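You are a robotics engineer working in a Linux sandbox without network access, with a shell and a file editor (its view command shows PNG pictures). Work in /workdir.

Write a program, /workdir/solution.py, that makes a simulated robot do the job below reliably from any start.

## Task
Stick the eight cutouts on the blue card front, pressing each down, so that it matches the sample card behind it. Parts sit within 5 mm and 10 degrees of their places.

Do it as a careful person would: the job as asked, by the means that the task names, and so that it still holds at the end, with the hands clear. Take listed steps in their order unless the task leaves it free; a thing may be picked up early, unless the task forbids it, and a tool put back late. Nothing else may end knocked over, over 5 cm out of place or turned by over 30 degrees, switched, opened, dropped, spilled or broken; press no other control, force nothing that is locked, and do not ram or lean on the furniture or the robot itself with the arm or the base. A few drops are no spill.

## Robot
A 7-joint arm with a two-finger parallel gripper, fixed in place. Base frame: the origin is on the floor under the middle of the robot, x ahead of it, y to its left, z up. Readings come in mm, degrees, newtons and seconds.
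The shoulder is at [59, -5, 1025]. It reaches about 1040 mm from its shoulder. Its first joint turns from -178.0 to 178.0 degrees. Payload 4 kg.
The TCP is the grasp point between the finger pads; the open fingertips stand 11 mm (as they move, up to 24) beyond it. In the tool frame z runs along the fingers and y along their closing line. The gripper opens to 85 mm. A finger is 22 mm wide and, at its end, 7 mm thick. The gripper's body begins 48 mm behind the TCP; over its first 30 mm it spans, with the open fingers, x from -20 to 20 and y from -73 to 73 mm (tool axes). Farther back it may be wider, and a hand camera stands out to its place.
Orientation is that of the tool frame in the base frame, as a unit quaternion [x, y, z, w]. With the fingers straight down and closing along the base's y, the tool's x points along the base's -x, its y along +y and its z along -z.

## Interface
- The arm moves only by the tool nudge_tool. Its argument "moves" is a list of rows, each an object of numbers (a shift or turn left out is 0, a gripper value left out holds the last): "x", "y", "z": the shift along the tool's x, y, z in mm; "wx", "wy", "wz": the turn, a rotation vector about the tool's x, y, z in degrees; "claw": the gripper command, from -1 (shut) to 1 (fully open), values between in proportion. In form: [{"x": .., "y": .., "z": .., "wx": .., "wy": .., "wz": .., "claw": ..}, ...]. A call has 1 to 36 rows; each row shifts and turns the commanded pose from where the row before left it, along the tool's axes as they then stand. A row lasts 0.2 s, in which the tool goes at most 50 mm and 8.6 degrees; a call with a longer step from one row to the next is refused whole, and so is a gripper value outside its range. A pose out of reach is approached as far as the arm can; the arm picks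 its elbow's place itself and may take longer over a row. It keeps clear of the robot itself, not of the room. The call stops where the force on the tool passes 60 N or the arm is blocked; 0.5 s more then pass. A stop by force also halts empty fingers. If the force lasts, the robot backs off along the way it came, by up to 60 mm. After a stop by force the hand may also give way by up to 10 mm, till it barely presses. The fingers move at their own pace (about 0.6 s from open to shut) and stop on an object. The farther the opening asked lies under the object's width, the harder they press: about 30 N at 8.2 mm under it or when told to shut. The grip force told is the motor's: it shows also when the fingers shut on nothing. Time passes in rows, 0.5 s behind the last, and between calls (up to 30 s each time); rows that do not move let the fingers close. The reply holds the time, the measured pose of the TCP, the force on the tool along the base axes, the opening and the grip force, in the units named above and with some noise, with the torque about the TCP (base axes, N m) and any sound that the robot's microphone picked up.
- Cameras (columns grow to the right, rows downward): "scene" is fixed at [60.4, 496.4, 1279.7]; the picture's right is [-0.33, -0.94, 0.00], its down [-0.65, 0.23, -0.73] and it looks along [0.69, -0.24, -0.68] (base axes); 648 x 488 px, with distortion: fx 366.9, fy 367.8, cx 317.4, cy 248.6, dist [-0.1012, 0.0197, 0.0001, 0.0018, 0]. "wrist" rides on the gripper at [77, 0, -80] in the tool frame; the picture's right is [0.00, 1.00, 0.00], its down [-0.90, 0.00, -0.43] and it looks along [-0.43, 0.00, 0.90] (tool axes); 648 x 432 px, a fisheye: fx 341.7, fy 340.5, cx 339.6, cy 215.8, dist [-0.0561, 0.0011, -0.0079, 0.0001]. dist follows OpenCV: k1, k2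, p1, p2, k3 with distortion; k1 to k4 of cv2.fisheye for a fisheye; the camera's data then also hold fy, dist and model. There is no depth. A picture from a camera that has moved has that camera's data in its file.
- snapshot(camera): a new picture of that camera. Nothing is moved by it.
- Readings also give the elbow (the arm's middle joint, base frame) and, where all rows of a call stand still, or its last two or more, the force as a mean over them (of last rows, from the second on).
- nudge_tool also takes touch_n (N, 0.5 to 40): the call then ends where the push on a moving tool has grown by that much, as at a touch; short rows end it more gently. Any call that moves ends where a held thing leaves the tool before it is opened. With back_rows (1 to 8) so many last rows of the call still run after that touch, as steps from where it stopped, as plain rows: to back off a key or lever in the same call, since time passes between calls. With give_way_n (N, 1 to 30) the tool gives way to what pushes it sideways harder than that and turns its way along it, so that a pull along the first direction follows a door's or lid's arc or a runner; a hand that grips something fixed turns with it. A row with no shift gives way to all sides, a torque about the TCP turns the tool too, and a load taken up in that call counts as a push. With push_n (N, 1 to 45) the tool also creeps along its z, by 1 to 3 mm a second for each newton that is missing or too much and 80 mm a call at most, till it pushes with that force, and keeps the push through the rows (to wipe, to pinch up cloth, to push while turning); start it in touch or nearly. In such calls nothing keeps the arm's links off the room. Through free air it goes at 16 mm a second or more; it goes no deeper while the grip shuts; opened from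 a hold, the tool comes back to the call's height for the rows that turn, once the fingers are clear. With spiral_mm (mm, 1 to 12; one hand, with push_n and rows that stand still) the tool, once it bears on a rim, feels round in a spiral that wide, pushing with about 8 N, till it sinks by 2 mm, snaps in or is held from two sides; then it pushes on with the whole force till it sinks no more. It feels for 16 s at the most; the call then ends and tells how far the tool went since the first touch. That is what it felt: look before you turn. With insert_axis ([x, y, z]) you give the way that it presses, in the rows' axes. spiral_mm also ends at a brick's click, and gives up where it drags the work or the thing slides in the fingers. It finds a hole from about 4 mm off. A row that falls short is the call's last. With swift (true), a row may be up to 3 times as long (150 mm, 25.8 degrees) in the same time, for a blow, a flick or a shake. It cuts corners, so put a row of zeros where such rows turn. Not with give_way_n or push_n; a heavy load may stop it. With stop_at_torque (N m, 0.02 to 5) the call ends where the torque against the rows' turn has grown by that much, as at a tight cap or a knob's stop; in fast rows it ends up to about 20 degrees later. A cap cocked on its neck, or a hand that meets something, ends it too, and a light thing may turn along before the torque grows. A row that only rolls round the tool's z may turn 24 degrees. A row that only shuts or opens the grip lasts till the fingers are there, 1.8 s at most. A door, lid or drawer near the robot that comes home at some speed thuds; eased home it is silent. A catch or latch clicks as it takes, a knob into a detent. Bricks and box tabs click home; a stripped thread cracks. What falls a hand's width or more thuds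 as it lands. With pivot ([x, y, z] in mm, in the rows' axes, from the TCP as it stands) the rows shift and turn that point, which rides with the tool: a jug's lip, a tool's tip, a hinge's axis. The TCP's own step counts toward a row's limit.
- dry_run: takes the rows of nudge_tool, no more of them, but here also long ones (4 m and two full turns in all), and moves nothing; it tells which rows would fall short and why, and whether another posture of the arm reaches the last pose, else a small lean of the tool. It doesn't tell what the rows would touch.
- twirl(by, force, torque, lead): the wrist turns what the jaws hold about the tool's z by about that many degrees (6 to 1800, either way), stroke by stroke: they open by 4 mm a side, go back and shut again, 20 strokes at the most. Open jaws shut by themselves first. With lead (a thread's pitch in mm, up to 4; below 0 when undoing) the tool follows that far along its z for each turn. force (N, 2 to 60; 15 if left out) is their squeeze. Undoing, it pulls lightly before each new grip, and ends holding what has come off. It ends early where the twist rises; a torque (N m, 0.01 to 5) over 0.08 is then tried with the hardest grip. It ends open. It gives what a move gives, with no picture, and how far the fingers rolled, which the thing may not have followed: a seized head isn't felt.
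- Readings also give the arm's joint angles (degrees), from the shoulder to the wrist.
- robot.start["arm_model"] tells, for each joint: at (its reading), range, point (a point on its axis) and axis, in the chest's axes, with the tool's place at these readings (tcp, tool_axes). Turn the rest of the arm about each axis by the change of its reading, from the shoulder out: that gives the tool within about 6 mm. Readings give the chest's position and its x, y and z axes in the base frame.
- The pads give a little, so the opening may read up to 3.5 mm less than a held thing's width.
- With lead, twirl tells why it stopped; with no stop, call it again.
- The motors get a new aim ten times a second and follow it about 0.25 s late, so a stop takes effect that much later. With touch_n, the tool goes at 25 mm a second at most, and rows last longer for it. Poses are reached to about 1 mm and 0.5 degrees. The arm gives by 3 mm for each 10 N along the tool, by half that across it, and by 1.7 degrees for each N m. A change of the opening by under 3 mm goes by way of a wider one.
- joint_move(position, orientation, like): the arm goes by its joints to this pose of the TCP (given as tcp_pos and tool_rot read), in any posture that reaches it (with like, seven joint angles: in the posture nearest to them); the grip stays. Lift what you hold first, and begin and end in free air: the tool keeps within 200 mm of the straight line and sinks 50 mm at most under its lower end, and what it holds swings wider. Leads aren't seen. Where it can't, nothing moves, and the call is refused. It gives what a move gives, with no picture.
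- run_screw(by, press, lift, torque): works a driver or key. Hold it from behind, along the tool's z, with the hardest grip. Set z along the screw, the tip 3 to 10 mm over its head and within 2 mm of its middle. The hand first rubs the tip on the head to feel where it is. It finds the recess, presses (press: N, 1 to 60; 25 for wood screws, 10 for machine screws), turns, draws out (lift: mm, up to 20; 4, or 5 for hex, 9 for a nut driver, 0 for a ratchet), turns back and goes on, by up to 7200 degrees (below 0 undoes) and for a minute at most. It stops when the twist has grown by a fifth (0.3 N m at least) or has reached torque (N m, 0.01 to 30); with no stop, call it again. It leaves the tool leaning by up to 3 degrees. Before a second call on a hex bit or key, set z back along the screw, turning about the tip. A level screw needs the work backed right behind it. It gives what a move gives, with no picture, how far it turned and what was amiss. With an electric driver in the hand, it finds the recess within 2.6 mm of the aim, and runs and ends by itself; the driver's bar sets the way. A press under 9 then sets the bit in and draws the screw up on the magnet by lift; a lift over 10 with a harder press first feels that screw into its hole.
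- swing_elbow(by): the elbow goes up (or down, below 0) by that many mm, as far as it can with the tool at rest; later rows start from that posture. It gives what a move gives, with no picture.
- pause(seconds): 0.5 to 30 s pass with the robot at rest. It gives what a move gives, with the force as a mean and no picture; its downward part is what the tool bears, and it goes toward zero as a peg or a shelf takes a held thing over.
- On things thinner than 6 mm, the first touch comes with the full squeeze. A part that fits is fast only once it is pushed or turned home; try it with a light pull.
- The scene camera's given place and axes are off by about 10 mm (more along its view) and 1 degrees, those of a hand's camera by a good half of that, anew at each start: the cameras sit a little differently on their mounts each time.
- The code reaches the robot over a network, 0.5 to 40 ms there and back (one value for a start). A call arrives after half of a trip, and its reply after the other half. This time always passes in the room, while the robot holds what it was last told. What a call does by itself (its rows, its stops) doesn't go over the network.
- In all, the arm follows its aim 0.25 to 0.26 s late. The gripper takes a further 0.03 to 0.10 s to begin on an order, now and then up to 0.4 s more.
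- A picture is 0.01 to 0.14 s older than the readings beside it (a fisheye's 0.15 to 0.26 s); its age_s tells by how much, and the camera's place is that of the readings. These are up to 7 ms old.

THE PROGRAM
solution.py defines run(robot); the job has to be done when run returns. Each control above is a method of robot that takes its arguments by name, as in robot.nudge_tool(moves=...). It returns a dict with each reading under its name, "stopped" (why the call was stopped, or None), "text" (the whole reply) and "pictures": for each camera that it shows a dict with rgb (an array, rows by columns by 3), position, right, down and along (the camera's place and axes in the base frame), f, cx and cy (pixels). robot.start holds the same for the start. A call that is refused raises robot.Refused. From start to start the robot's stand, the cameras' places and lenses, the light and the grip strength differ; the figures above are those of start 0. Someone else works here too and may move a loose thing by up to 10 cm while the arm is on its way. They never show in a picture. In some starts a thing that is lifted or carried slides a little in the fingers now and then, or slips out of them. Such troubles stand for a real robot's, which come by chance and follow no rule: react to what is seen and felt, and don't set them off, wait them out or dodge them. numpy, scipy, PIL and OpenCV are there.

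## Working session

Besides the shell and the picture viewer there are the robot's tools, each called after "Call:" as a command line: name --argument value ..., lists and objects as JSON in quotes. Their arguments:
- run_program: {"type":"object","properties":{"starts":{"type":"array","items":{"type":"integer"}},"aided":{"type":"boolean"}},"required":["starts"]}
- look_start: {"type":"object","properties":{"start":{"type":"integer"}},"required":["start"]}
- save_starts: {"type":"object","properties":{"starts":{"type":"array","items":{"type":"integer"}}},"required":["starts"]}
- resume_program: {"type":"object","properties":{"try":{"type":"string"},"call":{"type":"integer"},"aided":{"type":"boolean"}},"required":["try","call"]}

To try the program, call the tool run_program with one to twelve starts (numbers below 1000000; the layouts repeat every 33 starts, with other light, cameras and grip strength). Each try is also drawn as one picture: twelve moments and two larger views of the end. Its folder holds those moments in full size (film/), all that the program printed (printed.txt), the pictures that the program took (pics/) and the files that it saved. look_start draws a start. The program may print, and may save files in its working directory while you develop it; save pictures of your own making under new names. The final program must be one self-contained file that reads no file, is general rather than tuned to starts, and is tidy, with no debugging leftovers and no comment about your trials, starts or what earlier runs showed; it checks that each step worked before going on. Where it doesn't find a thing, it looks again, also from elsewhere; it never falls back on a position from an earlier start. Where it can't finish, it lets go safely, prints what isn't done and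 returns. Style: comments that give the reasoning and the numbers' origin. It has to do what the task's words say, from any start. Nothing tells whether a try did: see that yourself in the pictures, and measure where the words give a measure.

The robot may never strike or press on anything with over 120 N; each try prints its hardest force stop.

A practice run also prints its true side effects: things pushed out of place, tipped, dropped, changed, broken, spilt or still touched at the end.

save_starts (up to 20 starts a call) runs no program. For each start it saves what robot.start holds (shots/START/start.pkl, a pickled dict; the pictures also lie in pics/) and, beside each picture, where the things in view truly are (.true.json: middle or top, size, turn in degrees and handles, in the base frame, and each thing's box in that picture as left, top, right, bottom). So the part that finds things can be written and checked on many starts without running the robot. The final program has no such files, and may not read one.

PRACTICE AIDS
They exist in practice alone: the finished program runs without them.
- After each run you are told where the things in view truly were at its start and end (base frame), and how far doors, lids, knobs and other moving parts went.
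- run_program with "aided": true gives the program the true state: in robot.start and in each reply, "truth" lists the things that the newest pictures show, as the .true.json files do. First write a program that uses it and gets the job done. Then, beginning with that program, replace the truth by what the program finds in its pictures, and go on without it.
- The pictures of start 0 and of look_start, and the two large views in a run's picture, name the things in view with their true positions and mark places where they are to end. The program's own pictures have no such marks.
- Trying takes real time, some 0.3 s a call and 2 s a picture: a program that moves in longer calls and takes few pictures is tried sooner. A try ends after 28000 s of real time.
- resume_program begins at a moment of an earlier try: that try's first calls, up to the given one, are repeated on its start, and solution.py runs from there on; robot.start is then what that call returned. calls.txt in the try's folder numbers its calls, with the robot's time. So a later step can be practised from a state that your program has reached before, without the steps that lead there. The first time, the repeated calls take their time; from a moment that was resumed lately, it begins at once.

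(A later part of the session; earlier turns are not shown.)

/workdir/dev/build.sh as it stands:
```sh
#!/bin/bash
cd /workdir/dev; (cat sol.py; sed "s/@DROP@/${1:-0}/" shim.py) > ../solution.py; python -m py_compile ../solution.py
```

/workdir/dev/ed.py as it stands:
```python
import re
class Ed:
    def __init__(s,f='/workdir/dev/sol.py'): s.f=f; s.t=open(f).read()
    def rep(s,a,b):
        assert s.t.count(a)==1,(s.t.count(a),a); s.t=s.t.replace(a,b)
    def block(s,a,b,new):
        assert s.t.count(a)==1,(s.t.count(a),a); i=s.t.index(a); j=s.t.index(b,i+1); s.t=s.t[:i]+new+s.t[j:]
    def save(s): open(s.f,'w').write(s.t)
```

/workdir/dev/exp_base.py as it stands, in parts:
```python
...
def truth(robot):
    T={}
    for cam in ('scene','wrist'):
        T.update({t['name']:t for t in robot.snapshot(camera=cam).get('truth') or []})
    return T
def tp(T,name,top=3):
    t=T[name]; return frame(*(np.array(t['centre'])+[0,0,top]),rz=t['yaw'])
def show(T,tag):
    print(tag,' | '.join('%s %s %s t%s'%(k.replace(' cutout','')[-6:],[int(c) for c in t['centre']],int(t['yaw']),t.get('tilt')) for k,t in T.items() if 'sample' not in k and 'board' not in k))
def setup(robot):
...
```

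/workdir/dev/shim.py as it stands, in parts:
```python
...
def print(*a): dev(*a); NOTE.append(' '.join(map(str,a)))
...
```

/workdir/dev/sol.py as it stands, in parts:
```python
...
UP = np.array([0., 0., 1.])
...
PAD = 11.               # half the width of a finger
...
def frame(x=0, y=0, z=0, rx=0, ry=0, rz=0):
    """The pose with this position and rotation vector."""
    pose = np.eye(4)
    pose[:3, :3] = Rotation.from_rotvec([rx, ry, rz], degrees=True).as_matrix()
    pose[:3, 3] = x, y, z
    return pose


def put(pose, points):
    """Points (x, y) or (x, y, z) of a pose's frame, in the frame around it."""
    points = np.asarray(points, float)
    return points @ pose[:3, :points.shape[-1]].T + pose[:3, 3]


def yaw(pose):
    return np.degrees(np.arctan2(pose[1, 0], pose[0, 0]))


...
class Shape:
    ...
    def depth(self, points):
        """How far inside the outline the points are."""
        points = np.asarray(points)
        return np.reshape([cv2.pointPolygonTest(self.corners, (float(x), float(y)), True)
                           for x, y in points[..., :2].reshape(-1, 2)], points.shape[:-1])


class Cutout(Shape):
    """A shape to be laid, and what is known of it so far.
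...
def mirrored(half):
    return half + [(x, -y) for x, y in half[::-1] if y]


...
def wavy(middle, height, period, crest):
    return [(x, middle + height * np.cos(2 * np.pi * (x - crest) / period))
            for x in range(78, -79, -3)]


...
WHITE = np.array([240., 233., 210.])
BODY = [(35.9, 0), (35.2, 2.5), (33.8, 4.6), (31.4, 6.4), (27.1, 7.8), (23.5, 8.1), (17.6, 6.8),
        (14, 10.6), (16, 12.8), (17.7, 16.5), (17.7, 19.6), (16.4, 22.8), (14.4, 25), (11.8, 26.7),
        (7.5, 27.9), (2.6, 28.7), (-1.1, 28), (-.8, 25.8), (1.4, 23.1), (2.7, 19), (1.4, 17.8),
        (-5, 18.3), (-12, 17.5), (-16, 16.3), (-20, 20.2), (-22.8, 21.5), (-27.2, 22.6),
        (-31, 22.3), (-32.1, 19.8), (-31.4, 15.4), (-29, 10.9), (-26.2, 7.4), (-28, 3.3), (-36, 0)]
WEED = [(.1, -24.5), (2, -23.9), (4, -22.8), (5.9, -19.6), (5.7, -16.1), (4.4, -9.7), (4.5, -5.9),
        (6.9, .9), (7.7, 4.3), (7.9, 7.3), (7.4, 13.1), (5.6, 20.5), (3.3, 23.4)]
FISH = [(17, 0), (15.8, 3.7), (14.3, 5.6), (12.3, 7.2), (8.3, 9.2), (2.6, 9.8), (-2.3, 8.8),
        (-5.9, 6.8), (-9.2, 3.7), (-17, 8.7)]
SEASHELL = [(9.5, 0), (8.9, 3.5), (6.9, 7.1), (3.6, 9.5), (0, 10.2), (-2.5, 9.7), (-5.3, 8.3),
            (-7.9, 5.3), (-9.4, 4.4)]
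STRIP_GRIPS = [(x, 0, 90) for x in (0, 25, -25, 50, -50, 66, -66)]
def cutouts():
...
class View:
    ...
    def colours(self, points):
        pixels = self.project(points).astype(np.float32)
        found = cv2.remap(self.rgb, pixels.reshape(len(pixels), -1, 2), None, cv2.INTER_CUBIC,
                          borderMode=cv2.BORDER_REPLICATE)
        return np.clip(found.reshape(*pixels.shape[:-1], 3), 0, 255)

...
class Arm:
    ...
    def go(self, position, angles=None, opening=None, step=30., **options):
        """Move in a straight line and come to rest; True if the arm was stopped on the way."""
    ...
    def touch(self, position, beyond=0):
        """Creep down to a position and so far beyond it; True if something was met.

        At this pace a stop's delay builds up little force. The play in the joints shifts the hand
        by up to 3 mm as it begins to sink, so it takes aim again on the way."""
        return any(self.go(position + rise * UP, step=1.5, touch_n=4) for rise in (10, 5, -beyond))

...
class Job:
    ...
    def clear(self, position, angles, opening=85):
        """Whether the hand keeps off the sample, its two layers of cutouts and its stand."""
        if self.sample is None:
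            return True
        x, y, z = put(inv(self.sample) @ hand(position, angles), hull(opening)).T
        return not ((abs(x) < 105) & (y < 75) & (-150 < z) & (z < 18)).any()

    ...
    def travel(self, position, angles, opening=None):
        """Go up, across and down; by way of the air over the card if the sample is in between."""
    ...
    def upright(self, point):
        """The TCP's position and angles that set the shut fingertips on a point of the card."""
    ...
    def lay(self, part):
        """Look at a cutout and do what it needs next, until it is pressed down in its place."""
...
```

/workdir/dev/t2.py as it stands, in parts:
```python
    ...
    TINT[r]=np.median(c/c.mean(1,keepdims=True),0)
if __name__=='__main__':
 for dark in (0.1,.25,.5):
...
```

```bash
cd /workdir; grep -n -i -A14 "measure seaweed" runs/040_start66/dev.txt | cut -c1-170 | head -70
```

```text
74:434s call 234 log 45 measure seaweed err [ 0.5 -0.1 -0.1 -0.1] tilt 1 true 0 at [280.3  34.3  11.   -0. ]
75-  grip [  0.   -9.5 -93. ] [-138.1    3.     0. ] gap 6 width 14.5
76-  touch 0 False [ 0.2 -0.4 -0.5] F [-0.6, -0.1, 0.2]
77-  held 14.9
78-Trying the seaweed again: it slipped out of the fingers.
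79-  not recognised seaweed 15 log 46 guess off [-111.9   -6.3   -0.1   -2.2] tilt 0
80-  not recognised seaweed 15 log 46 guess off [-111.9   -6.3   -0.1   -2.2] tilt 0
81-  fits seaweed False seen [111.    9.2   0.    2.3] true [110.8   9.8   0.1   2.1] card [544.8 361. ] -45.0
82:472s call 252 log 50 measure seaweed err [ 0.1 -0.4 -0.   0.3] tilt 1 true 0 at [42.6  9.6  6.1  2.3]
83-  grip [ -0.4 -17.5 -93. ] [-135.7    0.     0. ] gap 2.5 width 14.5
84-  touch 0 True [ 0.3 -0.1  5. ] F [-1.1, -0.3, -0.2]
85-Trying the seaweed again: a finger met something beside it.
86-  fits seaweed False seen [111.    9.3   0.    2.5] true [110.6   9.4   0.1   2.1] card [545.3 361.2] -45.0
87:488s call 262 log 52 measure seaweed err [ 0.4 -0.4 -0.1  0.3] tilt 0 true 0 at [42.7  9.3  6.1  2.4]
88-  grip [ -0.4 -17.5 -93. ] [-135.7    0.     0. ] gap 2.5 width 14.5
89-  touch 0 True [0.3 0.  4.9] F [0.3, 0.8, 1.1]
90-Trying the seaweed again: a finger met something beside it.
91-  fits seaweed False seen [111.    9.3   0.    2.5] true [110.4   9.6   0.1   2.2] card [545.3 360.9] -45.1
92:505s call 272 log 54 measure seaweed err [ 0.6 -0.3 -0.   0.3] tilt 1 true 0 at [42.7  9.5  6.1  2.4]
93-  grip [ -0.4 -17.5 -93. ] [-135.7    0.     0. ] gap 2.5 width 14.5
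94-  touch 0 True [0.1 0.  4.9] F [-0.7, 0.8, 0.1]
95-Trying the seaweed again: a finger met something beside it.
96-  fits seaweed False seen [111.    9.3   0.    2.5] true [110.4   9.5   0.1   2.1] card [545.4 360.9] -45.0
97:522s call 282 log 56 measure seaweed err [ 0.6 -0.5 -0.   0.3] tilt 1 true 0 at [42.7  9.2  6.1  2.3]
98-  grip [  0.    9.5 -93. ] [-135.7    0.     0. ] gap 2.5 width 14.5
99-  touch 0 True [ 0.3 -0.1  5.4] F [0.1, 0.6, 0.2]
100-Trying the seaweed again: a finger met something beside it.
101-  fits seaweed False seen [110.9   9.3   0.    2.5] true [110.4   9.6   0.1   2. ] card [545.2 360.8] -45.0
102:539s call 292 log 58 measure seaweed err [ 0.5 -0.4 -0.   0.4] tilt 0 true 0 at [42.6  9.5  6.1  2.4]
103-  grip [  0.   -9.5 -93. ] [-135.6    0.     0. ] gap 2.5 width 14.5
104-  touch 0 True [-0.2  0.   5.2] F [-0.8, -1.0, 0.0]
105-Trying the seaweed again: a finger met something beside it.
106-  fits seaweed False seen [111.    9.3   0.    2.5] true [110.6   9.6   0.1   2.1] card [545.1 361. ] -45.0
107:556s call 302 log 60 measure seaweed err [ 0.4 -0.4 -0.   0.4] tilt 1 true 0 at [42.7  9.4  6.1  2.4]
108-  grip [ -0.4 -17.5 -93. ] [-135.6    0.     0. ] gap 2.5 width 14.5
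109-  touch 0 True [0.3 0.  4.4] F [-0.7, -0.8, 0.9]
110-Trying the seaweed again: a finger met something beside it.
111-  fits seaweed False seen [111.    9.3   0.    2.5] true [110.2   9.8   0.1   2.2] card [545.3 360.6] -45.1
112:573s call 312 log 62 measure seaweed err [ 0.6 -0.5 -0.   0.2] tilt 1 true 0 at [42.6  9.6  6.1  2.3]
113-  grip [  0.    9.5 -93. ] [-135.8    0.     0. ] gap 2.5 width 14.5
114-  touch 0 True [-0.2  0.1  5.3] F [-0.7, 0.4, 1.3]
115-Trying the seaweed again: a finger met something beside it.
116-  fits seaweed False seen [111.    9.3   0.    2.5] true [110.6   9.8   0.1   2.1] card [544.9 360.8] -45.0
117:590s call 322 log 64 measure seaweed err [ 0.3 -0.4  0.1  0.5] tilt 1 true 0 at [42.7  9.7  6.2  2.5]
118-  grip [  0.   -9.5 -93. ] [-135.5    0.     0. ] gap 2.5 width 14.5
119-  touch 0 True [ 0.1 -0.6  5.3] F [-1.1, -0.5, 0.1]
120-Trying the seaweed again: a finger met something beside it.
121-  fits seaweed False seen [111.    9.2   0.    2.5] true [110.7   9.5   0.1   2. ] card [545.1 361.1] -44.9
122:607s call 332 log 66 measure seaweed err [ 0.3 -0.3  0.   0.4] tilt 1 true 0 at [42.7  9.4  6.2  2.4]
123-  grip [  0.4  -1.5 -93. ] [-135.6    0.     0. ] gap 2.5 width 15.1
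124-  touch 0 True [ 0.1 -0.5  5.4] F [-0.1, -1.1, 0.8]
125-Trying the seaweed again: a finger met something beside it.
126-  fits seaweed False seen [111.    9.3   0.    2.4] true [110.6   9.6   0.1   2.1] card [545.1 361. ] -45.0
127:624s call 342 log 68 measure seaweed err [ 0.3 -0.4  0.   0.3] tilt 1 true 0 at [42.7  9.5  6.2  2.3]
128-  grip [ -0.4 -17.5 -93. ] [-135.7    0.     0. ] gap 2.5 width 14.5
129-  touch 0 True [0.2 0.2 5. ] F [-0.3, -0.5, -0.6]
130-Trying the seaweed again: a finger met something beside it.
131-  fits seaweed False seen [111.    9.3   0.    2.5] true [110.5   9.6   0.1   2.2] card [545.2 361. ] -45.1
132:641s call 352 log 70 measure seaweed err [ 0.4 -0.2 -0.   0.3] tilt 1 true 0 at [42.6  9.7  6.1  2.4]
133-  grip [ -0.4   1.5 -93. ] [-135.7    0.     0. ] gap 2.5 width 15.1
134-  touch 0 True [-0.6 -0.5  5.2] F [0.7, -1.3, 0.9]
135-Trying the seaweed again: a finger met something beside it.
136-  fits seaweed False seen [111.    9.3   0.    2.5] true [110.4   9.5   0.1   2.1] card [545.4 360.9] -45.0
137:658s call 362 log 72 measure seaweed err [ 0.5 -0.1  0.   0.3] tilt 0 true 0 at [42.6  9.6  6.2  2.3]
138-  grip [  0.    9.5 -93. ] [-135.7    0.     0. ] gap 2.5 width 14.4
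139-  touch 0 True [ 0.6 -0.1  5.3] F [-0.1, 0.4, 0.6]
140-Trying the seaweed again: a finger met something beside it.
141-  fits seaweed False seen [111.    9.2   0.    2.4] true [110.5   9.5   0.1   2.2] card [545.3 361. ] -45.1
142:675s call 372 log 74 measure seaweed err [ 0.5 -0.3 -0.   0.2] tilt 1 true 0 at [42.7  9.4  6.1  2.3]
143-  grip [  0.   -9.5 -93. ] [-135.8    0.     0. ] gap 2.5 width 14.5
```

```bash
cd /workdir/dev; cat > exp3.py <<'E'
def drag(job,name,vec,force,local=(0,0)):
    arm=job.arm; robot=job.robot
    T=truth(robot); t=tp(T,name+' cutout'); c0=tp(T,'blue card front',1)
    pos,ang=job.upright(put(t,local)); job.travel(pos+22*UP,ang,0); s=arm.touch(pos,beyond=8)
    z0=arm.position[2]-pos[2]
    d=job.card[:3,:3]@np.r_[vec,0]
    st=arm.go(arm.position+d,step=2,push_n=force)
    f=robot.pause(seconds=.5)['ft_force']; p1=arm.position-pos
    arm.go(arm.position+15*UP,step=3)
    T=truth(robot); t1=tp(T,name+' cutout'); c1=tp(T,'blue card front',1)
    print(name,vec,force,'touch',s,round(z0,1),'stopped',st,f,'hand',p1@job.card[:3,:3],'moved',(inv(c0)@t1)[:3,3]-(inv(c0)@t)[:3,3],'turn',round(yaw(t1)-yaw(t)),'tilt',T[name+' cutout'].get('tilt'),'card',(inv(c0)@c1)[:3,3])
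def run(robot):
    job,T=setup(robot); show(T,'start')
    drag(job,'seaweed',(15,-5),2)
    drag(job,'seaweed',(-10,0),3)
    drag(job,'seaweed',(15,0),5)
    drag(job,'seaweed',(-10,0),8)
    drag(job,'seaweed',(10,0),3)
    drag(job,'seaweed',(0,30),3)
    show(truth(robot),'end')
E
cat sol.py exp_base.py exp3.py > ../solution.py
```

```text
(no output)
```

Call:
resume_program --try "runs/040_start66" --call 252 --aided true

```text
start 66: the program ran to its end; ended at 558 s after 77 calls; force stops 0; side effects: none; picture: runs/042_start66/film.png
truly, at the start (base frame, mm): sand bank cutout middle [361.0, 481.0, 759.0], turned -45.0 degrees; wave cutout middle [665.0, 177.0, 759.0], turned -45.0 degrees; turtle body cutout middle [703.0, 251.0, 759.0], turned -45.0 degrees; seaweed cutout middle [767.0, 187.0, 759.0], turned -45.0 degrees; fish cutout middle [445.0, 502.0, 759.0], turned -45.0 degrees; turtle shell cutout middle [382.0, 566.0, 759.0], turned -45.0 degrees; greeting cutout middle [463.0, 583.0, 759.0], turned -45.0 degrees; seashell cutout middle [774.0, 286.0, 759.0], turned -45.0 degrees
truly, at the end (base frame, mm): sand bank cutout middle [517.0, 327.0, 754.0], turned -45.0 degrees; wave cutout middle [574.0, 397.0, 754.0], turned -43.0 degrees; turtle body cutout middle [545.0, 367.0, 754.0], turned -33.0 degrees; seaweed cutout middle [589.0, 331.0, 754.0], turned -43.0 degrees; fish cutout middle [445.0, 503.0, 759.0], turned -45.0 degrees; turtle shell cutout middle [382.0, 566.0, 759.0], turned -45.0 degrees; greeting cutout middle [463.0, 584.0, 759.0], turned -45.0 degrees; seashell cutout middle [774.0, 286.0, 759.0], turned -45.0 degrees; card project board middle [580.0, 396.0, 748.0], turned -45.0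 degrees; blue card front middle [546.0, 361.0, 750.0], turned -45.0 degrees; sample card middle [654.0, 470.0, 807.0], turned -45.0 degrees
start d bank [516, 327, 754] -45 t0 | wave [574, 397, 754] -43 t0 | e body [544, 367, 754] -33 t0 | eaweed [589, 331, 754] -43 t0 | fish [445, 503, 759] -45 t0 |  shell [382, 566, 759] -45 t0 | eeting [463, 584, 759] -45 t0 | ashell [774, 286, 759] -45 t0 |  front [545, 361, 750] -45 t0
seaweed (15, -5) 2 touch True 0.2 stopped False [0.1, 0.3, 3.3] hand [15.7 -4.2 -0.1] moved [0. 0. 0.] turn 0 tilt 0 card [-0.  0.  0.]
seaweed (-10, 0) 3 touch True -0.0 stopped False [1.9, -1.6, 5.1] hand [-9.3  1.1  0.1] moved [-1.4  0.   0. ] turn 0 tilt 0 card [-0.7  0.7  0. ]
seaweed (15, 0) 5 touch True -0.1 stopped False [-2.7, 1.8, 4.7] hand [13.6  1.  -0.1] moved [1.4 0.  0. ] turn 0 tilt 0 card [ 0.7 -0.7  0. ]
seaweed (-10, 0) 8 touch True -0.1 stopped False [2.1, -3.5, 7.9] hand [-4.7  1.6 -0.1] moved [-1.4  0.   0. ] turn 0 tilt 0 card [-0.7  0.7  0. ]
seaweed (10, 0) 3 touch True -0.1 stopped False [-1.9, 1.8, 3.2] hand [9.5 0.3 0.2] moved [1.4 0.  0. ] turn 0 tilt 0 card [1.4 0.  0. ]
seaweed (0, 30) 3 touch True 0.1 stopped False [-0.7, -1.9, 4.3] hand [-0.5 29.5 -0.1] moved [0. 0. 0.] turn 0 tilt 0 card [0. 0. 0.]
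end d bank [517, 327, 754] -45 t0 | wave [574, 397, 754] -43 t0 | e body [545, 367, 754] -33 t0 | eaweed [589, 331, 754] -43 t0 | fish [445, 503, 759] -45 t0 |  shell [382, 566, 759] -45 t0 | eeting [463, 584, 759] -45 t0 | ashell [774, 286, 759] -45 t0 |  front [546, 361, 750] -45 t0
```

```bash
cd /workdir/dev; cat > room.py <<'E'
import sys, numpy as np, cv2
import sol
from sol import *
rng=np.random.default_rng(0)
T={'sand bank':(0,-44,0),'wave':(0,46,0),'turtle body':(-3.5,2.6,12),'seaweed':(-68,.4,0),'fish':(59.4,3.7,0),'turtle shell':(-8.2,1.8,12),'greeting':(-34.2,-46.2,0),'seashell':(52,-45.5,0)}
S={'sand bank':(-215,-45),'wave':(215,-45),'turtle body':(190,35),'seaweed':(280,35),'fish':(-170,30),'turtle shell':(-260,30),'greeting':(-215,100),'seashell':(215,110)}
P={p.name:p for p in cutouts()}
R=3
def px(p): return np.round((np.asarray(p)[:,:2]+200)*R).astype(np.int32)
def mask(poly):
    m=np.zeros((400*R,400*R),np.uint8); cv2.fillPoly(m,[px(poly)],1); return m
def hits(m,poly):
    q=px(poly); lo=q.min(0); hi=q.max(0)+1; t=np.zeros((hi[1]-lo[1],hi[0]-lo[0]),np.uint8); cv2.fillPoly(t,[q-lo],1)
    return (t&m[lo[1]:hi[1],lo[0]:hi[0]]).any()
def roomy(part,pose,grips,obst,gap=2.5,margin=.7):
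    for x,y,c in grips:
        for shift in (0,-8,8):
            jaw=pose@frame(x,y,rz=c)@frame(0,shift)@frame(rz=90)
            r=put(inv(jaw)@pose,part.rim); a=r[abs(r[:,0])<PAD][:,1]
            if len(a)==0 or np.ptp(a)>78: continue
            W=PAD+margin
            f1=[(-W,a.max()),(W,a.max()),(W,a.max()+gap+7+margin),(-W,a.max()+gap+7+margin)]
            f2=[(-W,a.min()),(W,a.min()),(W,a.min()-gap-7-margin),(-W,a.min()-gap-7-margin)]
            if not hits(obst,put(jaw,f1)) and not hits(obst,put(jaw,f2)): return True
    return False
def study(order,extra={},N=600,draw=None):
    laid=np.zeros((400*R,400*R),np.uint8); tot=0
    for n in order:
        p=P[n]; bad=[]; flat=0; lean=0
        L=norm(np.subtract(T[n][:2],S[n]))
        for i in range(N):
            s=rng.uniform(); c=np.array(S[n])*(1-s)+np.array(T[n][:2])*s+rng.normal(0,7,2)
            if abs(c[0])>115: continue
            pose=frame(*c,rz=rng.normal(0,12)+T[n][2]*s)
            if hits(laid,put(pose,p.corners)): lean+=1; continue
            flat+=1
            if not roomy(p,pose,p.grips+extra.get(n,[]),laid): bad.append(np.r_[c,yaw(pose)].round())
        print('  %-13s flat %4.1f%% overlapping %4.1f%% hemmed %4.1f%%'%(n,100*flat/N,100*lean/N,100*len(bad)/N),[tuple(int(x) for x in b) for b in bad[:4]]); tot+=len(bad)/N/8
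        laid|=mask(put(frame(*T[n][:2],rz=T[n][2]),p.corners))
    print('hemmed per drop %.2f%%'%(100*tot))
if __name__=='__main__':
    o=list(T); study(o)
    study(o,{'seaweed':[(0,-19,0),(0,19,0)],'fish':[(8,0,90),(0,0,45),(0,0,135)],'greeting':[(26,0,90),(-26,0,90)]})
E
time python room.py
```

```text
  sand bank     flat 58.2% overlapping  0.0% hemmed  0.0% []
  wave          flat 51.3% overlapping  1.3% hemmed  0.0% []
  turtle body   flat 17.5% overlapping 42.8% hemmed  0.2% [(23, 4, 27)]
  seaweed       flat 18.3% overlapping 36.5% hemmed  1.8% [(43, 8, -12), (-48, 10, 9), (39, 8, -5), (-53, 5, 8)]
  fish          flat 15.2% overlapping 60.8% hemmed  0.2% [(53, 19, -4)]
  turtle shell  flat  7.0% overlapping 34.5% hemmed  0.0% []
  greeting      flat  5.0% overlapping 39.8% hemmed  0.0% []
  seashell      flat 27.5% overlapping 13.2% hemmed  3.3% [(70, -21, -12), (59, -24, 13), (73, -16, 0), (66, -22, -11)]
hemmed per drop 0.69%
  sand bank     flat 57.5% overlapping  0.0% hemmed  0.0% []
  wave          flat 49.7% overlapping  0.8% hemmed  0.0% []
  turtle body   flat 14.3% overlapping 45.2% hemmed  0.5% [(22, 5, 26), (47, 8, 38), (22, 4, 26)]
  seaweed       flat 16.2% overlapping 35.0% hemmed  1.2% [(-53, -4, -10), (42, 7, -18), (-52, -8, -23), (42, 8, -19)]
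  fish          flat 15.3% overlapping 61.7% hemmed  0.3% [(52, 19, 11), (41, 23, -7)]
  turtle shell  flat  7.5% overlapping 34.0% hemmed  0.0% []
  greeting      flat  4.5% overlapping 37.8% hemmed  0.0% []
  seashell      flat 24.2% overlapping 14.0% hemmed  2.5% [(79, -14, 3), (69, -18, 16), (78, -18, -4), (72, -15, 5)]
hemmed per drop 0.56%
real	0m1.920s
user	0m1.895s
sys	0m0.130s
```

```bash
cd /workdir/dev; cat > room2.py <<'E'
from room import *
o=['seaweed','sand bank','wave','turtle body','fish','turtle shell','greeting','seashell']
study(o,{'seashell':[(0,0,c) for c in range(0,180,15)]},N=2000)
study(o,{'seashell':[(0,0,c) for c in range(0,180,15)],'turtle body':[(28,0,90),(0,0,45),(0,0,135)],'fish':[(8,0,90)]},N=2000)
o=['seaweed','turtle body','sand bank','wave','seashell','fish','turtle shell','greeting']
study(o,{'seashell':[(0,0,c) for c in range(0,180,15)]},N=2000)
E
python room2.py; grep -n -A12 "measure seaweed" ../runs/040_start65/dev.txt | cut -c1-170 | head -60; grep "fits seaweed" ../runs/040_start65/dev.txt | tail -3
```

```text
  seaweed       flat 52.5% overlapping  0.0% hemmed  0.0% []
  sand bank     flat 44.0% overlapping 10.5% hemmed  0.0% []
  wave          flat 50.5% overlapping  3.4% hemmed  0.0% []
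  turtle body   flat 17.7% overlapping 43.4% hemmed  0.5% [(22, 5, 26), (47, 8, 38), (22, 4, 26), (-21, 4, -15)]
  fish          flat 18.2% overlapping 56.3% hemmed  0.5% [(42, 22, -11), (51, 18, -14), (38, -12, -8), (42, -13, 1)]
  turtle shell  flat  7.5% overlapping 35.6% hemmed  0.0% []
  greeting      flat  5.0% overlapping 39.1% hemmed  0.0% []
  seashell      flat 23.6% overlapping 14.9% hemmed  0.7% [(70, -23, 17), (60, -25, -7), (65, -22, 2), (66, -23, 14)]
hemmed per drop 0.21%
  seaweed       flat 53.1% overlapping  0.0% hemmed  0.0% []
  sand bank     flat 44.0% overlapping 10.1% hemmed  0.0% []
  wave          flat 51.0% overlapping  3.2% hemmed  0.0% []
  turtle body   flat 19.2% overlapping 44.0% hemmed  0.0% []
  fish          flat 15.9% overlapping 60.7% hemmed  0.2% [(51, 24, -2), (49, -15, 8), (36, -15, 8), (53, 24, -9)]
  turtle shell  flat  6.8% overlapping 34.3% hemmed  0.0% []
  greeting      flat  5.9% overlapping 37.5% hemmed  0.0% []
  seashell      flat 24.0% overlapping 13.1% hemmed  0.5% [(59, -24, -9), (65, -23, -8), (61, -20, 2), (65, -23, -9)]
hemmed per drop 0.09%
  seaweed       flat 53.1% overlapping  0.0% hemmed  0.0% []
  turtle body   flat 61.4% overlapping  0.0% hemmed  0.0% []
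  sand bank     flat 35.2% overlapping 18.8% hemmed  0.0% []
  wave          flat 11.4% overlapping 40.6% hemmed  0.0% []
  seashell      flat 25.2% overlapping 12.6% hemmed  0.0% []
  fish          flat 16.9% overlapping 60.1% hemmed  0.3% [(51, 21, 12), (57, 19, -9), (48, 25, -7), (37, -12, -1)]
  turtle shell  flat  6.7% overlapping 35.4% hemmed  0.0% []
  greeting      flat  4.8% overlapping 38.6% hemmed  0.0% []
hemmed per drop 0.04%
97:605s call 315 log 55 measure seaweed err [-0.2 -0.4 -0.2 -0.1] tilt 2 true 0 at [280.   34.2  10.8  -0.2]
98-  grip [  0.   -9.5 -93. ] [-138.1    0.     0. ] gap 6 width 14.6
99-  touch 0 False [-0.6 -0.3  0.3] F [0.1, 0.1, -0.2]
100-  held 14.7
101-Trying the seaweed again: it slipped out of the fingers.
102-  not recognised seaweed 15 log 56 guess off [-130.4   -7.4    1.9   -2.2] tilt 0
103-  not recognised seaweed 15 log 56 guess off [-130.4   -7.4    1.9   -2.2] tilt 0
104-  not recognised seaweed 15 log 59 guess off [-139.4   30.7   -0.1   28.9] tilt 0
105:645s call 335 log 61 measure seaweed err [-0.1  0.4 -0.2 -0.3] tilt 0 true 0 at [235.6  29.9   3.9   1.7]
106-  grip [  0.    9.5 -93. ] [-136.3    0.     0. ] gap 2.5 width 14.5
107-  touch 0 False [-0.3  0.5  0.8] F [0.4, -1.2, -0.4]
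108-  held 13.7
109-  hand: seen [ -5.1 -16.8  -0.1 -15.5] true [ -4.3 -17.5  -0.2 -14.8] 1 cardz [749.0, 751.0]
110-  touch 8 True [-0.5  0.1  4.7] F [0.1, -0.2, 1.3]
111-  fits seaweed True seen [-0.3 -1.1  0.   1. ] true [-0.  -0.8  0.1  1.1] card [544.7 219.2] -45.0
112-  touch 8 True [-0.6  0.7 -0.1] F [-0.4, 0.5, 0.3]
113-  push 11.3 [-3.4, -1.3, 11.3] 780.5
114-  fits seaweed True seen [-0.2 -1.1  0.   1.2] true [ 0.3 -0.9  0.1  1.2] card [544.5 219.4] -45.1
115-697s call 367 log 66 measure fish err [ 0.   0.  -0.2 -0.2] tilt 2 true 0 at [-170.5   29.6   10.8   -0.1]
116-  grip [0. 0. 0.] [-45.2   0.    0. ] gap 6 width 19.8
117-  touch 0 False [-0.6  0.8  1. ] F [-0.3, -0.3, 0.0]
  fits seaweed True seen [-0.3 -1.1  0.   1. ] true [-0.  -0.8  0.1  1.1] card [544.7 219.2] -45.0
  fits seaweed True seen [-0.2 -1.1  0.   1.2] true [ 0.3 -0.9  0.1  1.2] card [544.5 219.4] -45.1
  fits seaweed True seen [-1.8 -0.6  0.   6.1] true [-1.7 -0.2  0.1  6.3] card [545.3 219.5] -45.1
```

```bash
cd /workdir/dev; cat > p1.py <<'E'
from ed import Ed
e=Ed()
e.rep('''  3. lays the cutouts, lower layer first: it measures each where it lies, in the hand and
     after letting go, lays it anew if it is off or has fallen, and presses it down,
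  4. checks the finished card and mends what is off.
''','''  3. lays the cutouts, lower layer first: it measures each where it lies, in the hand and
     after letting go, lays it anew if it is off or has fallen, and presses it down,
  4. presses all down once more, checks the finished card and mends what is off.
''')
e.block('def cutouts():','# The card is 178','''def cutouts():
    """All cutouts, in the order of laying within a layer.

    The seaweed has the fewest grips, so it goes first, while nothing can hem it in should it fall.
    The turtle goes before the fish, which would be in a finger's way."""
    return [
        # Held by one bend it lies on the pads at three points; held in the middle it twists.
        Cutout('seaweed', (72, 146, 122), WEED + [(-x, -y) for x, y in WEED],
               [(0, -9.5, -3), (0, 9.5, -3), (0, 0, 90)], inked=True, twofold=True),
        Cutout('sand bank', (240, 206, 133), [(-78, -14), (78, -14)] + wavy(11.5, 2.5, 104, 16.5),
               STRIP_GRIPS),
        Cutout('wave', (88, 145, 186), [(78, 12), (-78, 12)] + wavy(-10, 2, 39, 0)[::-1],
               STRIP_GRIPS),
        # Head to tail first: on the card its flippers leave no room for a finger.
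        Cutout('turtle body', (245, 217, 80), mirrored(BODY), [(0, 0, 0), (2, 0, 90)], inked=True),
        Cutout('fish', (245, 146, 58), mirrored(FISH), [(0, 0, 90), (0, 0, 0), (-14, 0, 90)],
               inked=True),
        Cutout('turtle shell', (166, 214, 91),
               [(23.1 * np.cos(a), 18.2 * np.sin(a)) for a in np.radians(range(0, 360, 10))],
               [(0, 0, 90), (0, 0, 0), (0, 0, 45), (0, 0, 135)],
               inked=True, twofold=True, doubts=(-10, 0, 10)),
        Cutout('greeting', WHITE, mirrored([(27, 0), (31, 9), (-31, 9), (-27, 0)]),
               [(0, 0, 90), (16, 0, 90), (-16, 0, 90), (0, 0, 0)], white=True, doubts=(0, 180)),
        # It is nearly round, so the fingers may close along whatever lane it lies in.
        Cutout('seashell', (228, 146, 149), [(-y, x) for x, y in mirrored(SEASHELL)],
               [(0, 0, turn + side) for turn in (0, 15, -15, 30, -30, 45) for side in (0, 90)],
               inked=True, doubts=range(-180, 180, 10))]


''')
e.rep('''        parts.sort(key=lambda part: -part.area)
        for lower, upper in itertools.combinations(parts, 2):
''','''        for lower, upper in itertools.combinations(sorted(parts, key=lambda part: -part.area), 2):
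''')
e.rep('''                    if all(other.pressed for other in part.under):
                        self.lay(part)
''','''                    if self.ready(part):
                        self.lay(part)
''')
e.rep('''    def assemble(self):
''','''    def ready(self, part):
        """Whether all is stuck down that belongs under a cutout, and no loose one lies there."""
        rim = put(self.card @ part.place, part.rim)
        loose = [other for other in self.parts if not other.pressed and other.pose is not None
                 and other is not part and part not in other.under]
        return (all(other.pressed for other in part.under)
                and all(other.depth(put(inv(other.pose), rim)).max() < 0 for other in loose))

    def assemble(self):
''')
e.save()
E
python p1.py; awk 'length>100{print FILENAME": "FNR": "length": "$0}' sol.py
```

```text
sol.py: 253: 101:             seen &= norm(pixels - [self.lens['cx'], self.lens['cy']], axis=-1) < .94 * self.lens['f']
sol.py: 332: 101:         rgb = np.mean([view.colours(put(pose, lines + s * along[:, None])) for s in (-.5, 0, .5)], 0)
sol.py: 342: 108:             rise += ndimage.gaussian_filter1d(np.maximum(np.minimum(inside, outside) - ink, 0), 1.5, axis=1)
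sol.py: 666: 103:             angles = np.array([heading, pitch - lean * np.cos(outward), roll + lean * np.sin(outward)])
sol.py: 967: 102:                        and self.clear(grip.position, grip.angles, grip.width + 12) for grip in grips):
```

```bash
cd /workdir/dev; cat > p2.py <<'E'
from ed import Ed
e=Ed()
e.rep('''        rim = put(self.card @ part.place, part.rim)
        loose =''','''        room = put(self.card @ part.place, part.inner)
        loose =''')
e.rep("other.depth(put(inv(other.pose), rim)).max() < 0","other.depth(put(inv(other.pose), room)).max() < 0")
e.rep('''            seen &= norm(pixels - [self.lens['cx'], self.lens['cy']], axis=-1) < .94 * self.lens['f']
''','''            middle = self.lens['cx'], self.lens['cy']
            seen &= norm(pixels - middle, axis=-1) < .94 * self.lens['f']
''')
e.rep('''        rgb = np.mean([view.colours(put(pose, lines + s * along[:, None])) for s in (-.5, 0, .5)], 0)
        rgb /= norm(own)
''','''        rgb = np.mean([view.colours(put(pose, lines + aside * along[:, None]))
                       for aside in (-.5, 0, .5)], axis=0) / norm(own)
''')
e.rep('''            rise += ndimage.gaussian_filter1d(np.maximum(np.minimum(inside, outside) - ink, 0), 1.5, axis=1)
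''','''            groove = np.maximum(np.minimum(inside, outside) - ink, 0)
            rise += ndimage.gaussian_filter1d(groove, 1.5, axis=1)
''')
e.rep('''            angles = np.array([heading, pitch - lean * np.cos(outward), roll + lean * np.sin(outward)])
''','''            angles = np.array([heading, pitch - lean * np.cos(outward),
                               roll + lean * np.sin(outward)])
''')
e.rep('''                       and self.clear(grip.position, grip.angles, grip.width + 12) for grip in grips):
''','''                       and self.clear(grip.position, grip.angles, grip.width + 12)
                       for grip in grips):
''')
e.save()
E
python p2.py; awk 'length>100' sol.py; python -m pyflakes sol.py 2>&1 | head; ./build.sh 1
```

```text
python3.13: No module named pyflakes
```

Call:
run_program --starts '[66,68,69,70,71,72]' --aided true

```text
start 66: the program ran to its end; ended at 923 s after 510 calls; force stops 0; side effects: none; picture: runs/043_start66/film.png
truly, at the start (base frame, mm): sand bank cutout middle [361.0, 481.0, 759.0], turned -45.0 degrees; wave cutout middle [665.0, 177.0, 759.0], turned -45.0 degrees; turtle body cutout middle [703.0, 251.0, 759.0], turned -45.0 degrees; seaweed cutout middle [767.0, 187.0, 759.0], turned -45.0 degrees; fish cutout middle [445.0, 502.0, 759.0], turned -45.0 degrees; turtle shell cutout middle [382.0, 566.0, 759.0], turned -45.0 degrees; greeting cutout middle [463.0, 583.0, 759.0], turned -45.0 degrees; seashell cutout middle [774.0, 286.0, 759.0], turned -45.0 degrees
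truly, at the end (base frame, mm): sand bank cutout middle [514.0, 329.0, 754.0], turned -45.0 degrees; wave cutout middle [578.0, 395.0, 754.0], turned -45.0 degrees; turtle body cutout middle [545.0, 366.0, 754.0], turned -33.0 degrees; seaweed cutout middle [497.0, 410.0, 754.0], turned -44.0 degrees; fish cutout middle [591.0, 320.0, 754.0], turned -44.0 degrees; turtle shell cutout middle [539.0, 368.0, 760.0], turned -33.0 degrees; greeting cutout middle [489.0, 353.0, 760.0], turned -45.0 degrees; seashell cutout middle [549.0, 293.0, 760.0], turned -45.0 degrees; blue card front middle [545.0, 361.0, 750.0], turned -45.0 degrees; card project board middle [580.0, 396.0, 748.0], turned -45.0 degrees; sample card middle [654.0, 470.0, 807.0], turned -45.0 degrees
All eight cutouts are pressed down in their places.
cpu 100 pictures 91 fmax 14

start 68: the program ran to its end; ended at 980 s after 533 calls; force stops 0; side effects: none; picture: runs/043_start68/film.png
truly, at the start (base frame, mm): sand bank cutout middle [290.0, 481.0, 759.0], turned -45.0 degrees; wave cutout middle [594.0, 177.0, 759.0], turned -45.0 degrees; turtle body cutout middle [632.0, 251.0, 759.0], turned -45.0 degrees; seaweed cutout middle [696.0, 187.0, 759.0], turned -45.0 degrees; fish cutout middle [374.0, 502.0, 759.0], turned -45.0 degrees; turtle shell cutout middle [311.0, 566.0, 759.0], turned -45.0 degrees; greeting cutout middle [392.0, 583.0, 759.0], turned -45.0 degrees; seashell cutout middle [703.0, 286.0, 759.0], turned -45.0 degrees; blue card front middle [474.0, 361.0, 750.0], turned -45.0 degrees
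truly, at the end (base frame, mm): sand bank cutout middle [444.0, 330.0, 754.0], turned -45.0 degrees; wave cutout middle [507.0, 395.0, 754.0], turned -45.0 degrees; turtle body cutout middle [473.0, 367.0, 754.0], turned -32.0 degrees; seaweed cutout middle [426.0, 410.0, 754.0], turned -45.0 degrees; fish cutout middle [520.0, 323.0, 754.0], turned -45.0 degrees; turtle shell cutout middle [470.0, 368.0, 760.0], turned -33.0 degrees; greeting cutout middle [418.0, 354.0, 760.0], turned -44.0 degrees; seashell cutout middle [479.0, 292.0, 760.0], turned -44.0 degrees; blue card front middle [475.0, 361.0, 750.0], turned -45.0 degrees; card project board middle [510.0, 396.0, 748.0], turned -45.0 degrees; sample card middle [583.0, 470.0, 807.0], turned -45.0 degrees
   STOP 341 stopped in row 10: the held thing left the tool; the commanded pose is; All eight cutouts are pressed down in their places.
cpu 106 pictures 98 fmax 14

start 69: the program ran to its end; ended at 954 s after 530 calls; force stops 0; side effects: none; picture: runs/043_start69/film.png
truly, at the start (base frame, mm): sand bank cutout middle [290.0, 410.0, 759.0], turned -45.0 degrees; wave cutout middle [594.0, 106.0, 759.0], turned -45.0 degrees; turtle body cutout middle [632.0, 181.0, 759.0], turned -45.0 degrees; seaweed cutout middle [696.0, 116.0, 759.0], turned -45.0 degrees; fish cutout middle [374.0, 432.0, 759.0], turned -45.0 degrees; turtle shell cutout middle [311.0, 495.0, 759.0], turned -45.0 degrees; greeting cutout middle [392.0, 513.0, 759.0], turned -45.0 degrees; seashell cutout middle [703.0, 215.0, 759.0], turned -45.0 degrees; blue card front middle [474.0, 290.0, 750.0], turned -45.0 degrees; card project board middle [509.0, 325.0, 748.0], turned -45.0 degrees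; sample card middle [583.0, 399.0, 807.0], turned -45.0 degrees
truly, at the end (base frame, mm): sand bank cutout middle [442.0, 259.0, 754.0], turned -45.0 degrees; wave cutout middle [505.0, 323.0, 754.0], turned -46.0 degrees; turtle body cutout middle [474.0, 296.0, 754.0], turned -33.0 degrees; seaweed cutout middle [426.0, 340.0, 754.0], turned -45.0 degrees; fish cutout middle [518.0, 252.0, 754.0], turned -45.0 degrees; turtle shell cutout middle [470.0, 298.0, 760.0], turned -33.0 degrees; greeting cutout middle [418.0, 282.0, 760.0], turned -45.0 degrees; seashell cutout middle [478.0, 222.0, 760.0], turned -45.0 degrees; blue card front middle [475.0, 291.0, 750.0], turned -45.0 degrees; card project board middle [510.0, 326.0, 748.0], turned -45.0 degrees; sample card middle [583.0, 399.0, 807.0], turned -45.0 degrees
All eight cutouts are pressed down in their places.
cpu 103 pictures 95 fmax 14

start 70: the program ran to its end; ended at 1844 s after 1001 calls; force stops 0; side effects: none; picture: runs/043_start70/film.png
truly, at the start (base frame, mm): sand bank cutout middle [431.0, 339.0, 759.0], turned -45.0 degrees; wave cutout middle [735.0, 35.0, 759.0], turned -45.0 degrees; turtle body cutout middle [774.0, 110.0, 759.0], turned -45.0 degrees; seaweed cutout middle [838.0, 46.0, 759.0], turned -45.0 degrees; fish cutout middle [516.0, 361.0, 759.0], turned -45.0 degrees; turtle shell cutout middle [453.0, 424.0, 759.0], turned -45.0 degrees; greeting cutout middle [534.0, 442.0, 759.0], turned -45.0 degrees; seashell cutout middle [845.0, 145.0, 759.0], turned -45.0 degrees
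truly, at the end (base frame, mm): sand bank cutout middle [586.0, 189.0, 754.0], turned -45.0 degrees; wave cutout middle [650.0, 252.0, 754.0], turned -45.0 degrees; turtle body cutout middle [617.0, 225.0, 754.0], turned -33.0 degrees; seaweed cutout middle [569.0, 269.0, 754.0], turned -45.0 degrees; fish cutout middle [662.0, 180.0, 754.0], turned -45.0 degrees; turtle shell cutout middle [612.0, 227.0, 760.0], turned -34.0 degrees; greeting cutout middle [562.0, 212.0, 760.0], turned -45.0 degrees; seashell cutout middle [621.0, 150.0, 760.0], turned -45.0 degrees; blue card front middle [617.0, 220.0, 750.0], turned -45.0 degrees; card project board middle [652.0, 255.0, 748.0], turned -45.0 degrees; sample card middle [725.0, 329.0, 807.0], turned -45.0 degrees
Trying the wave again: two views of it disagree.; Going on with the others: the wave would not stay in its place.; All eight cutouts are pressed down in their places.
cpu 196 pictures 135 fmax 15

start 71: the program ran to its end; ended at 961 s after 508 calls; force stops 0; side effects: none; picture: runs/043_start71/film.png
truly, at the start (base frame, mm): sand bank cutout middle [396.0, 445.0, 759.0], turned -45.0 degrees; wave cutout middle [700.0, 141.0, 759.0], turned -45.0 degrees; turtle body cutout middle [739.0, 216.0, 759.0], turned -45.0 degrees; seaweed cutout middle [802.0, 152.0, 759.0], turned -45.0 degrees; fish cutout middle [480.0, 467.0, 759.0], turned -45.0 degrees; turtle shell cutout middle [417.0, 530.0, 759.0], turned -45.0 degrees; greeting cutout middle [499.0, 548.0, 759.0], turned -45.0 degrees; seashell cutout middle [809.0, 251.0, 759.0], turned -45.0 degrees; blue card front middle [580.0, 325.0, 750.0], turned -45.0 degrees
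truly, at the end (base frame, mm): sand bank cutout middle [549.0, 295.0, 754.0], turned -45.0 degrees; wave cutout middle [613.0, 358.0, 754.0], turned -45.0 degrees; turtle body cutout middle [580.0, 329.0, 754.0], turned -33.0 degrees; seaweed cutout middle [533.0, 374.0, 754.0], turned -45.0 degrees; fish cutout middle [626.0, 285.0, 754.0], turned -45.0 degrees; turtle shell cutout middle [575.0, 334.0, 760.0], turned -34.0 degrees; greeting cutout middle [525.0, 317.0, 760.0], turned -45.0 degrees; seashell cutout middle [584.0, 257.0, 760.0], turned -44.0 degrees; blue card front middle [581.0, 326.0, 750.0], turned -45.0 degrees; card project board middle [616.0, 361.0, 748.0], turned -45.0 degrees; sample card middle [690.0, 435.0, 807.0], turned -45.0 degrees
All eight cutouts are pressed down in their places.
cpu 96 pictures 90 fmax 14

start 72: the program ran to its end; ended at 955 s after 510 calls; force stops 0; side effects: none; picture: runs/043_start72/film.png
truly, at the start (base frame, mm): sand bank cutout middle [396.0, 375.0, 759.0], turned -45.0 degrees; wave cutout middle [700.0, 71.0, 759.0], turned -45.0 degrees; turtle body cutout middle [739.0, 145.0, 759.0], turned -45.0 degrees; seaweed cutout middle [802.0, 81.0, 759.0], turned -45.0 degrees; fish cutout middle [480.0, 396.0, 759.0], turned -45.0 degrees; turtle shell cutout middle [417.0, 460.0, 759.0], turned -45.0 degrees; greeting cutout middle [499.0, 477.0, 759.0], turned -45.0 degrees; seashell cutout middle [809.0, 180.0, 759.0], turned -45.0 degrees
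truly, at the end (base frame, mm): sand bank cutout middle [550.0, 225.0, 754.0], turned -45.0 degrees; wave cutout middle [614.0, 287.0, 754.0], turned -44.0 degrees; turtle body cutout middle [580.0, 258.0, 754.0], turned -33.0 degrees; seaweed cutout middle [533.0, 305.0, 754.0], turned -45.0 degrees; fish cutout middle [623.0, 217.0, 754.0], turned -45.0 degrees; turtle shell cutout middle [577.0, 262.0, 760.0], turned -33.0 degrees; greeting cutout middle [525.0, 247.0, 760.0], turned -45.0 degrees; seashell cutout middle [584.0, 187.0, 760.0], turned -45.0 degrees; blue card front middle [581.0, 255.0, 750.0], turned -45.0 degrees; card project board middle [616.0, 290.0, 748.0], turned -45.0 degrees; sample card middle [690.0, 364.0, 807.0], turned -45.0 degrees
All eight cutouts are pressed down in their places.
cpu 98 pictures 92 fmax 15
```

```bash
cd /workdir; grep -n -m1 "measure wave" runs/043_start70/dev.txt; awk '/measure wave/{f=1} f' runs/043_start70/dev.txt | cut -c1-165 | head -90
```

```text
45:275s call 148 log 33 measure wave err [-0.4  0.7  0.1  0.1] tilt 0 true 0 at [214.4 -45.8  11.   -0. ]
275s call 148 log 33 measure wave err [-0.4  0.7  0.1  0.1] tilt 0 true 0 at [214.4 -45.8  11.   -0. ]
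  grip [0. 0. 0.] [-44.9   0.    0. ] gap 6 width 22.3
  touch 0 False [-0.4 -0.2 -0.9] F [0.0, 0.5, 0.3]
  held 22.5
Trying the wave again: it slipped out of the fingers.
  not recognised wave 15 log 34 guess off [-106.9   46.9   -4.9    0.4] tilt 0
  not recognised wave 15 log 34 guess off [-106.9   46.9   -4.9    0.4] tilt 0
  not recognised wave 20 log 38 guess off [-38.3  -1.   -3.6   1.1] tilt 0
Trying the wave again: two views of it disagree.
324s call 170 log 40 measure wave err [-38.9  -0.1   0.1   0.3] tilt 0 true 0 at [174.2 -46.3  11.    0. ]
  grip [0. 0. 0.] [-44.7   0.    0. ] gap 6 width 22.3
  touch 0 False [ 1.5 -0.9 -0.3] F [0.7, 0.3, 0.0]
  held 22.6
  hand: seen [ 2.   0.9 -0.   0.5] true [39.9  0.4 -0.1  0.2] 0 cardz [749.0, 751.0]
  touch 8 True [0.9 0.2 0.1] F [-0.3, 0.7, 0.2]
  fits wave True seen [-0.5  0.6  0.  -0.2] true [37.8 -0.5  0.9 -0.3] card [616.  219.2] -44.9
  touch 8 True [0.3 0.2 0.6] F [-0.2, -0.4, 0.9]
  push 12.0 [-5.9, -2.4, 12.0] 781.3
  touch 8 True [-1.   0.1 -6.1] F [0.2, 0.8, 0.9]
  push 12.6 [-4.1, -2.1, 12.6] 774.4
  touch 30 True [-0.4  0.7 -0.2] F [0.2, 0.3, 0.8]
  touch 30 True [ 0.1 -1.1  0.2] F [-0.9, 0.3, 1.0]
felt [616.  219.2 751.1]
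416s call 216 log 44 measure wave err [-39.9   0.5   0.8  -0.2] tilt 1 true 0 at [-1.6 47.   7.8 -0.3]
  grip [0. 0. 0.] [-45.2   0.    0. ] gap 6 width 22.3
  touch 0 False [ 0.4 -1.  -0.6] F [0.6, 1.0, -0.1]
  held 22.7
  hand: seen [ 1.4 -0.4 -0.   0.6] true [39.5 -0.4 -2.3  0.5] 0 cardz [749.0, 751.0]
  touch 8 True [-0.2  0.3  1.8] F [-0.5, 0.4, 0.7]
  fits wave True seen [-0.6  0.6  0.  -0.3] true [38.7  0.1  0.9 -0.3] card [616.  219.4] -44.9
  touch 8 True [0.9 0.6 0.3] F [0.1, -0.2, 1.3]
  push 11.9 [-4.8, -1.9, 11.9] 781.0
  touch 8 True [ 1.2 -0.2 -6.1] F [0.6, -0.6, 0.8]
  push 12.6 [-5.0, -1.8, 12.6] 774.4
  touch 30 True [ 1.1  1.  -0.1] F [-0.2, 0.2, 1.1]
  touch 30 True [ 0.   0.1 -0.1] F [-1.2, 0.4, 0.8]
felt [616.  219.4 751. ]
508s call 264 log 48 measure wave err [-40.3   0.7  -0.3   0. ] tilt 1 true 0 at [-0.9 46.6  6.7 -0.1]
  grip [0. 0. 0.] [-45.   0.   0.] gap 6 width 22.4
  touch 0 False [-0.8  0.1 -0.1] F [0.0, 0.2, 0.3]
  held 22.6
  hand: seen [ 1.5 -0.   0.  -0.8] true [39.5 -0.9 -0.  -0.7] 0 cardz [749.0, 751.0]
  touch 8 True [ 1.2 -0.8  0.4] F [-0.3, 0.3, 0.2]
  fits wave True seen [-0.2  0.7  0.  -0.7] true [38.3 -0.1  1.  -0.3] card [616.5 219.2] -44.9
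  touch 8 True [0.2 0.6 0.5] F [-0.2, -0.5, 0.6]
  push 13.2 [-4.5, -1.3, 13.2] 781.1
  touch 8 True [-0.2 -0.4 -5.9] F [0.2, -0.4, 0.0]
  push 13.0 [-4.1, -2.2, 13.0] 774.5
  touch 30 True [-0.3  1.7  0. ] F [-0.2, 0.2, 0.7]
  touch 30 True [0.4 0.4 0. ] F [-0.8, -0.6, -0.1]
felt [616.5 219.2 751. ]
600s call 312 log 52 measure wave err [-40.2   0.5   1.   -0.4] tilt 2 true 0 at [-2.  47.   8.  -0.6]
  grip [0. 0. 0.] [-45.4   0.    0. ] gap 6 width 22.4
  touch 0 False [ 0.  -0.6  0.6] F [0.4, 0.9, 0.1]
  held 22.8
  not recognised wave 20 log 53 guess off [-40.2   0.9   0.9   0.7] tilt 1
  touch 8 True [ 0.7 -0.3  2.1] F [-0.3, -0.3, 0.2]
  fits wave True seen [ 2.3 -0.   0.  -0.7] true [40.4 -1.1  1.  -0.3] card [616.6 219.4] -44.9
  touch 8 True [ 0.7 -0.3  0.5] F [-0.2, -0.8, 0.0]
  push 11.1 [-3.4, -2.2, 11.1] 781.1
  touch 8 False [ 1.9  0.1 -6.2] F [-1.3, -0.4, 3.4]
  touch 30 True [ 0.8 -0.   0.1] F [0.4, -0.1, 0.9]
  touch 30 True [-0.2  0.6  0.1] F [0.1, -0.5, 0.6]
felt [616.6 219.4 751.1]
688s call 359 log 56 measure wave err [-39.3   0.6   0.5  -0.4] tilt 2 true 0 at [ 1.  46.3  7.4 -0.5]
  grip [0. 0. 0.] [-45.4   0.    0. ] gap 6 width 22.4
  touch 0 False [-0.3 -0.2  0.7] F [0.0, 0.6, 0.3]
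  held 22.9
  not recognised wave 20 log 57 guess off [-39.3   0.2   0.4   0.4] tilt 0
  touch 8 True [ 0.5 -0.2  1.3] F [0.1, 0.4, 0.3]
  fits wave True seen [ 1.9  0.3  0.  -0.6] true [40.3 -0.8  0.9 -0.3] card [616.6 219.2] -44.9
  touch 8 True [0.5 0.6 0.3] F [-0.4, -1.1, 0.7]
  push 12.5 [-4.8, -1.5, 12.5] 781.0
  touch 8 False [-0.3  1.2 -6.3] F [-0.1, -1.0, 3.0]
  touch 30 True [-2.  -0.8  0. ] F [0.5, -0.7, 0.3]
  touch 30 True [-0.3 -0.3  0.1] F [0.2, 0.1, 0.0]
felt [616.6 219.2 751.1]
778s call 406 log 60 measure wave err [-39.   -0.1  -0.6   0.5] tilt 0 true 0 at [ 1.3 47.5  6.2 -0.5]
  grip [0. 0. 0.] [-45.5   0.    0. ] gap 6 width 22.3
  touch 0 False [ 0.3 -1.  -0.1] F [0.5, -0.3, -0.4]
  held 22.7
  hand: seen [ 2.  -0.1 -0.   0. ] true [39.6 -0.4 -0.2 -0.2] 0 cardz [749.0, 751.0]
  touch 8 True [0.  0.9 0.6] F [-0.9, -0.2, 0.4]
  fits wave True seen [-2.2  0.4  0.   0.2] true [36.7 -0.1  0.9 -0.3] card [616.5 219.1] -44.9
  touch 8 True [0.1 1.2 0.5] F [-0.7, 0.5, 1.8]
  push 12.5 [-5.7, -1.2, 12.5] 781.3
  touch 8 False [-0.1  0.3 -6.3] F [0.1, 0.1, 2.0]
  touch 30 True [ 1.2  0.9 -0.2] F [0.7, -0.2, 0.5]
  touch 30 True [-0.  -0.  -0.4] F [0.6, -0.3, 0.9]
felt [616.5 219.1 750.8]
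```

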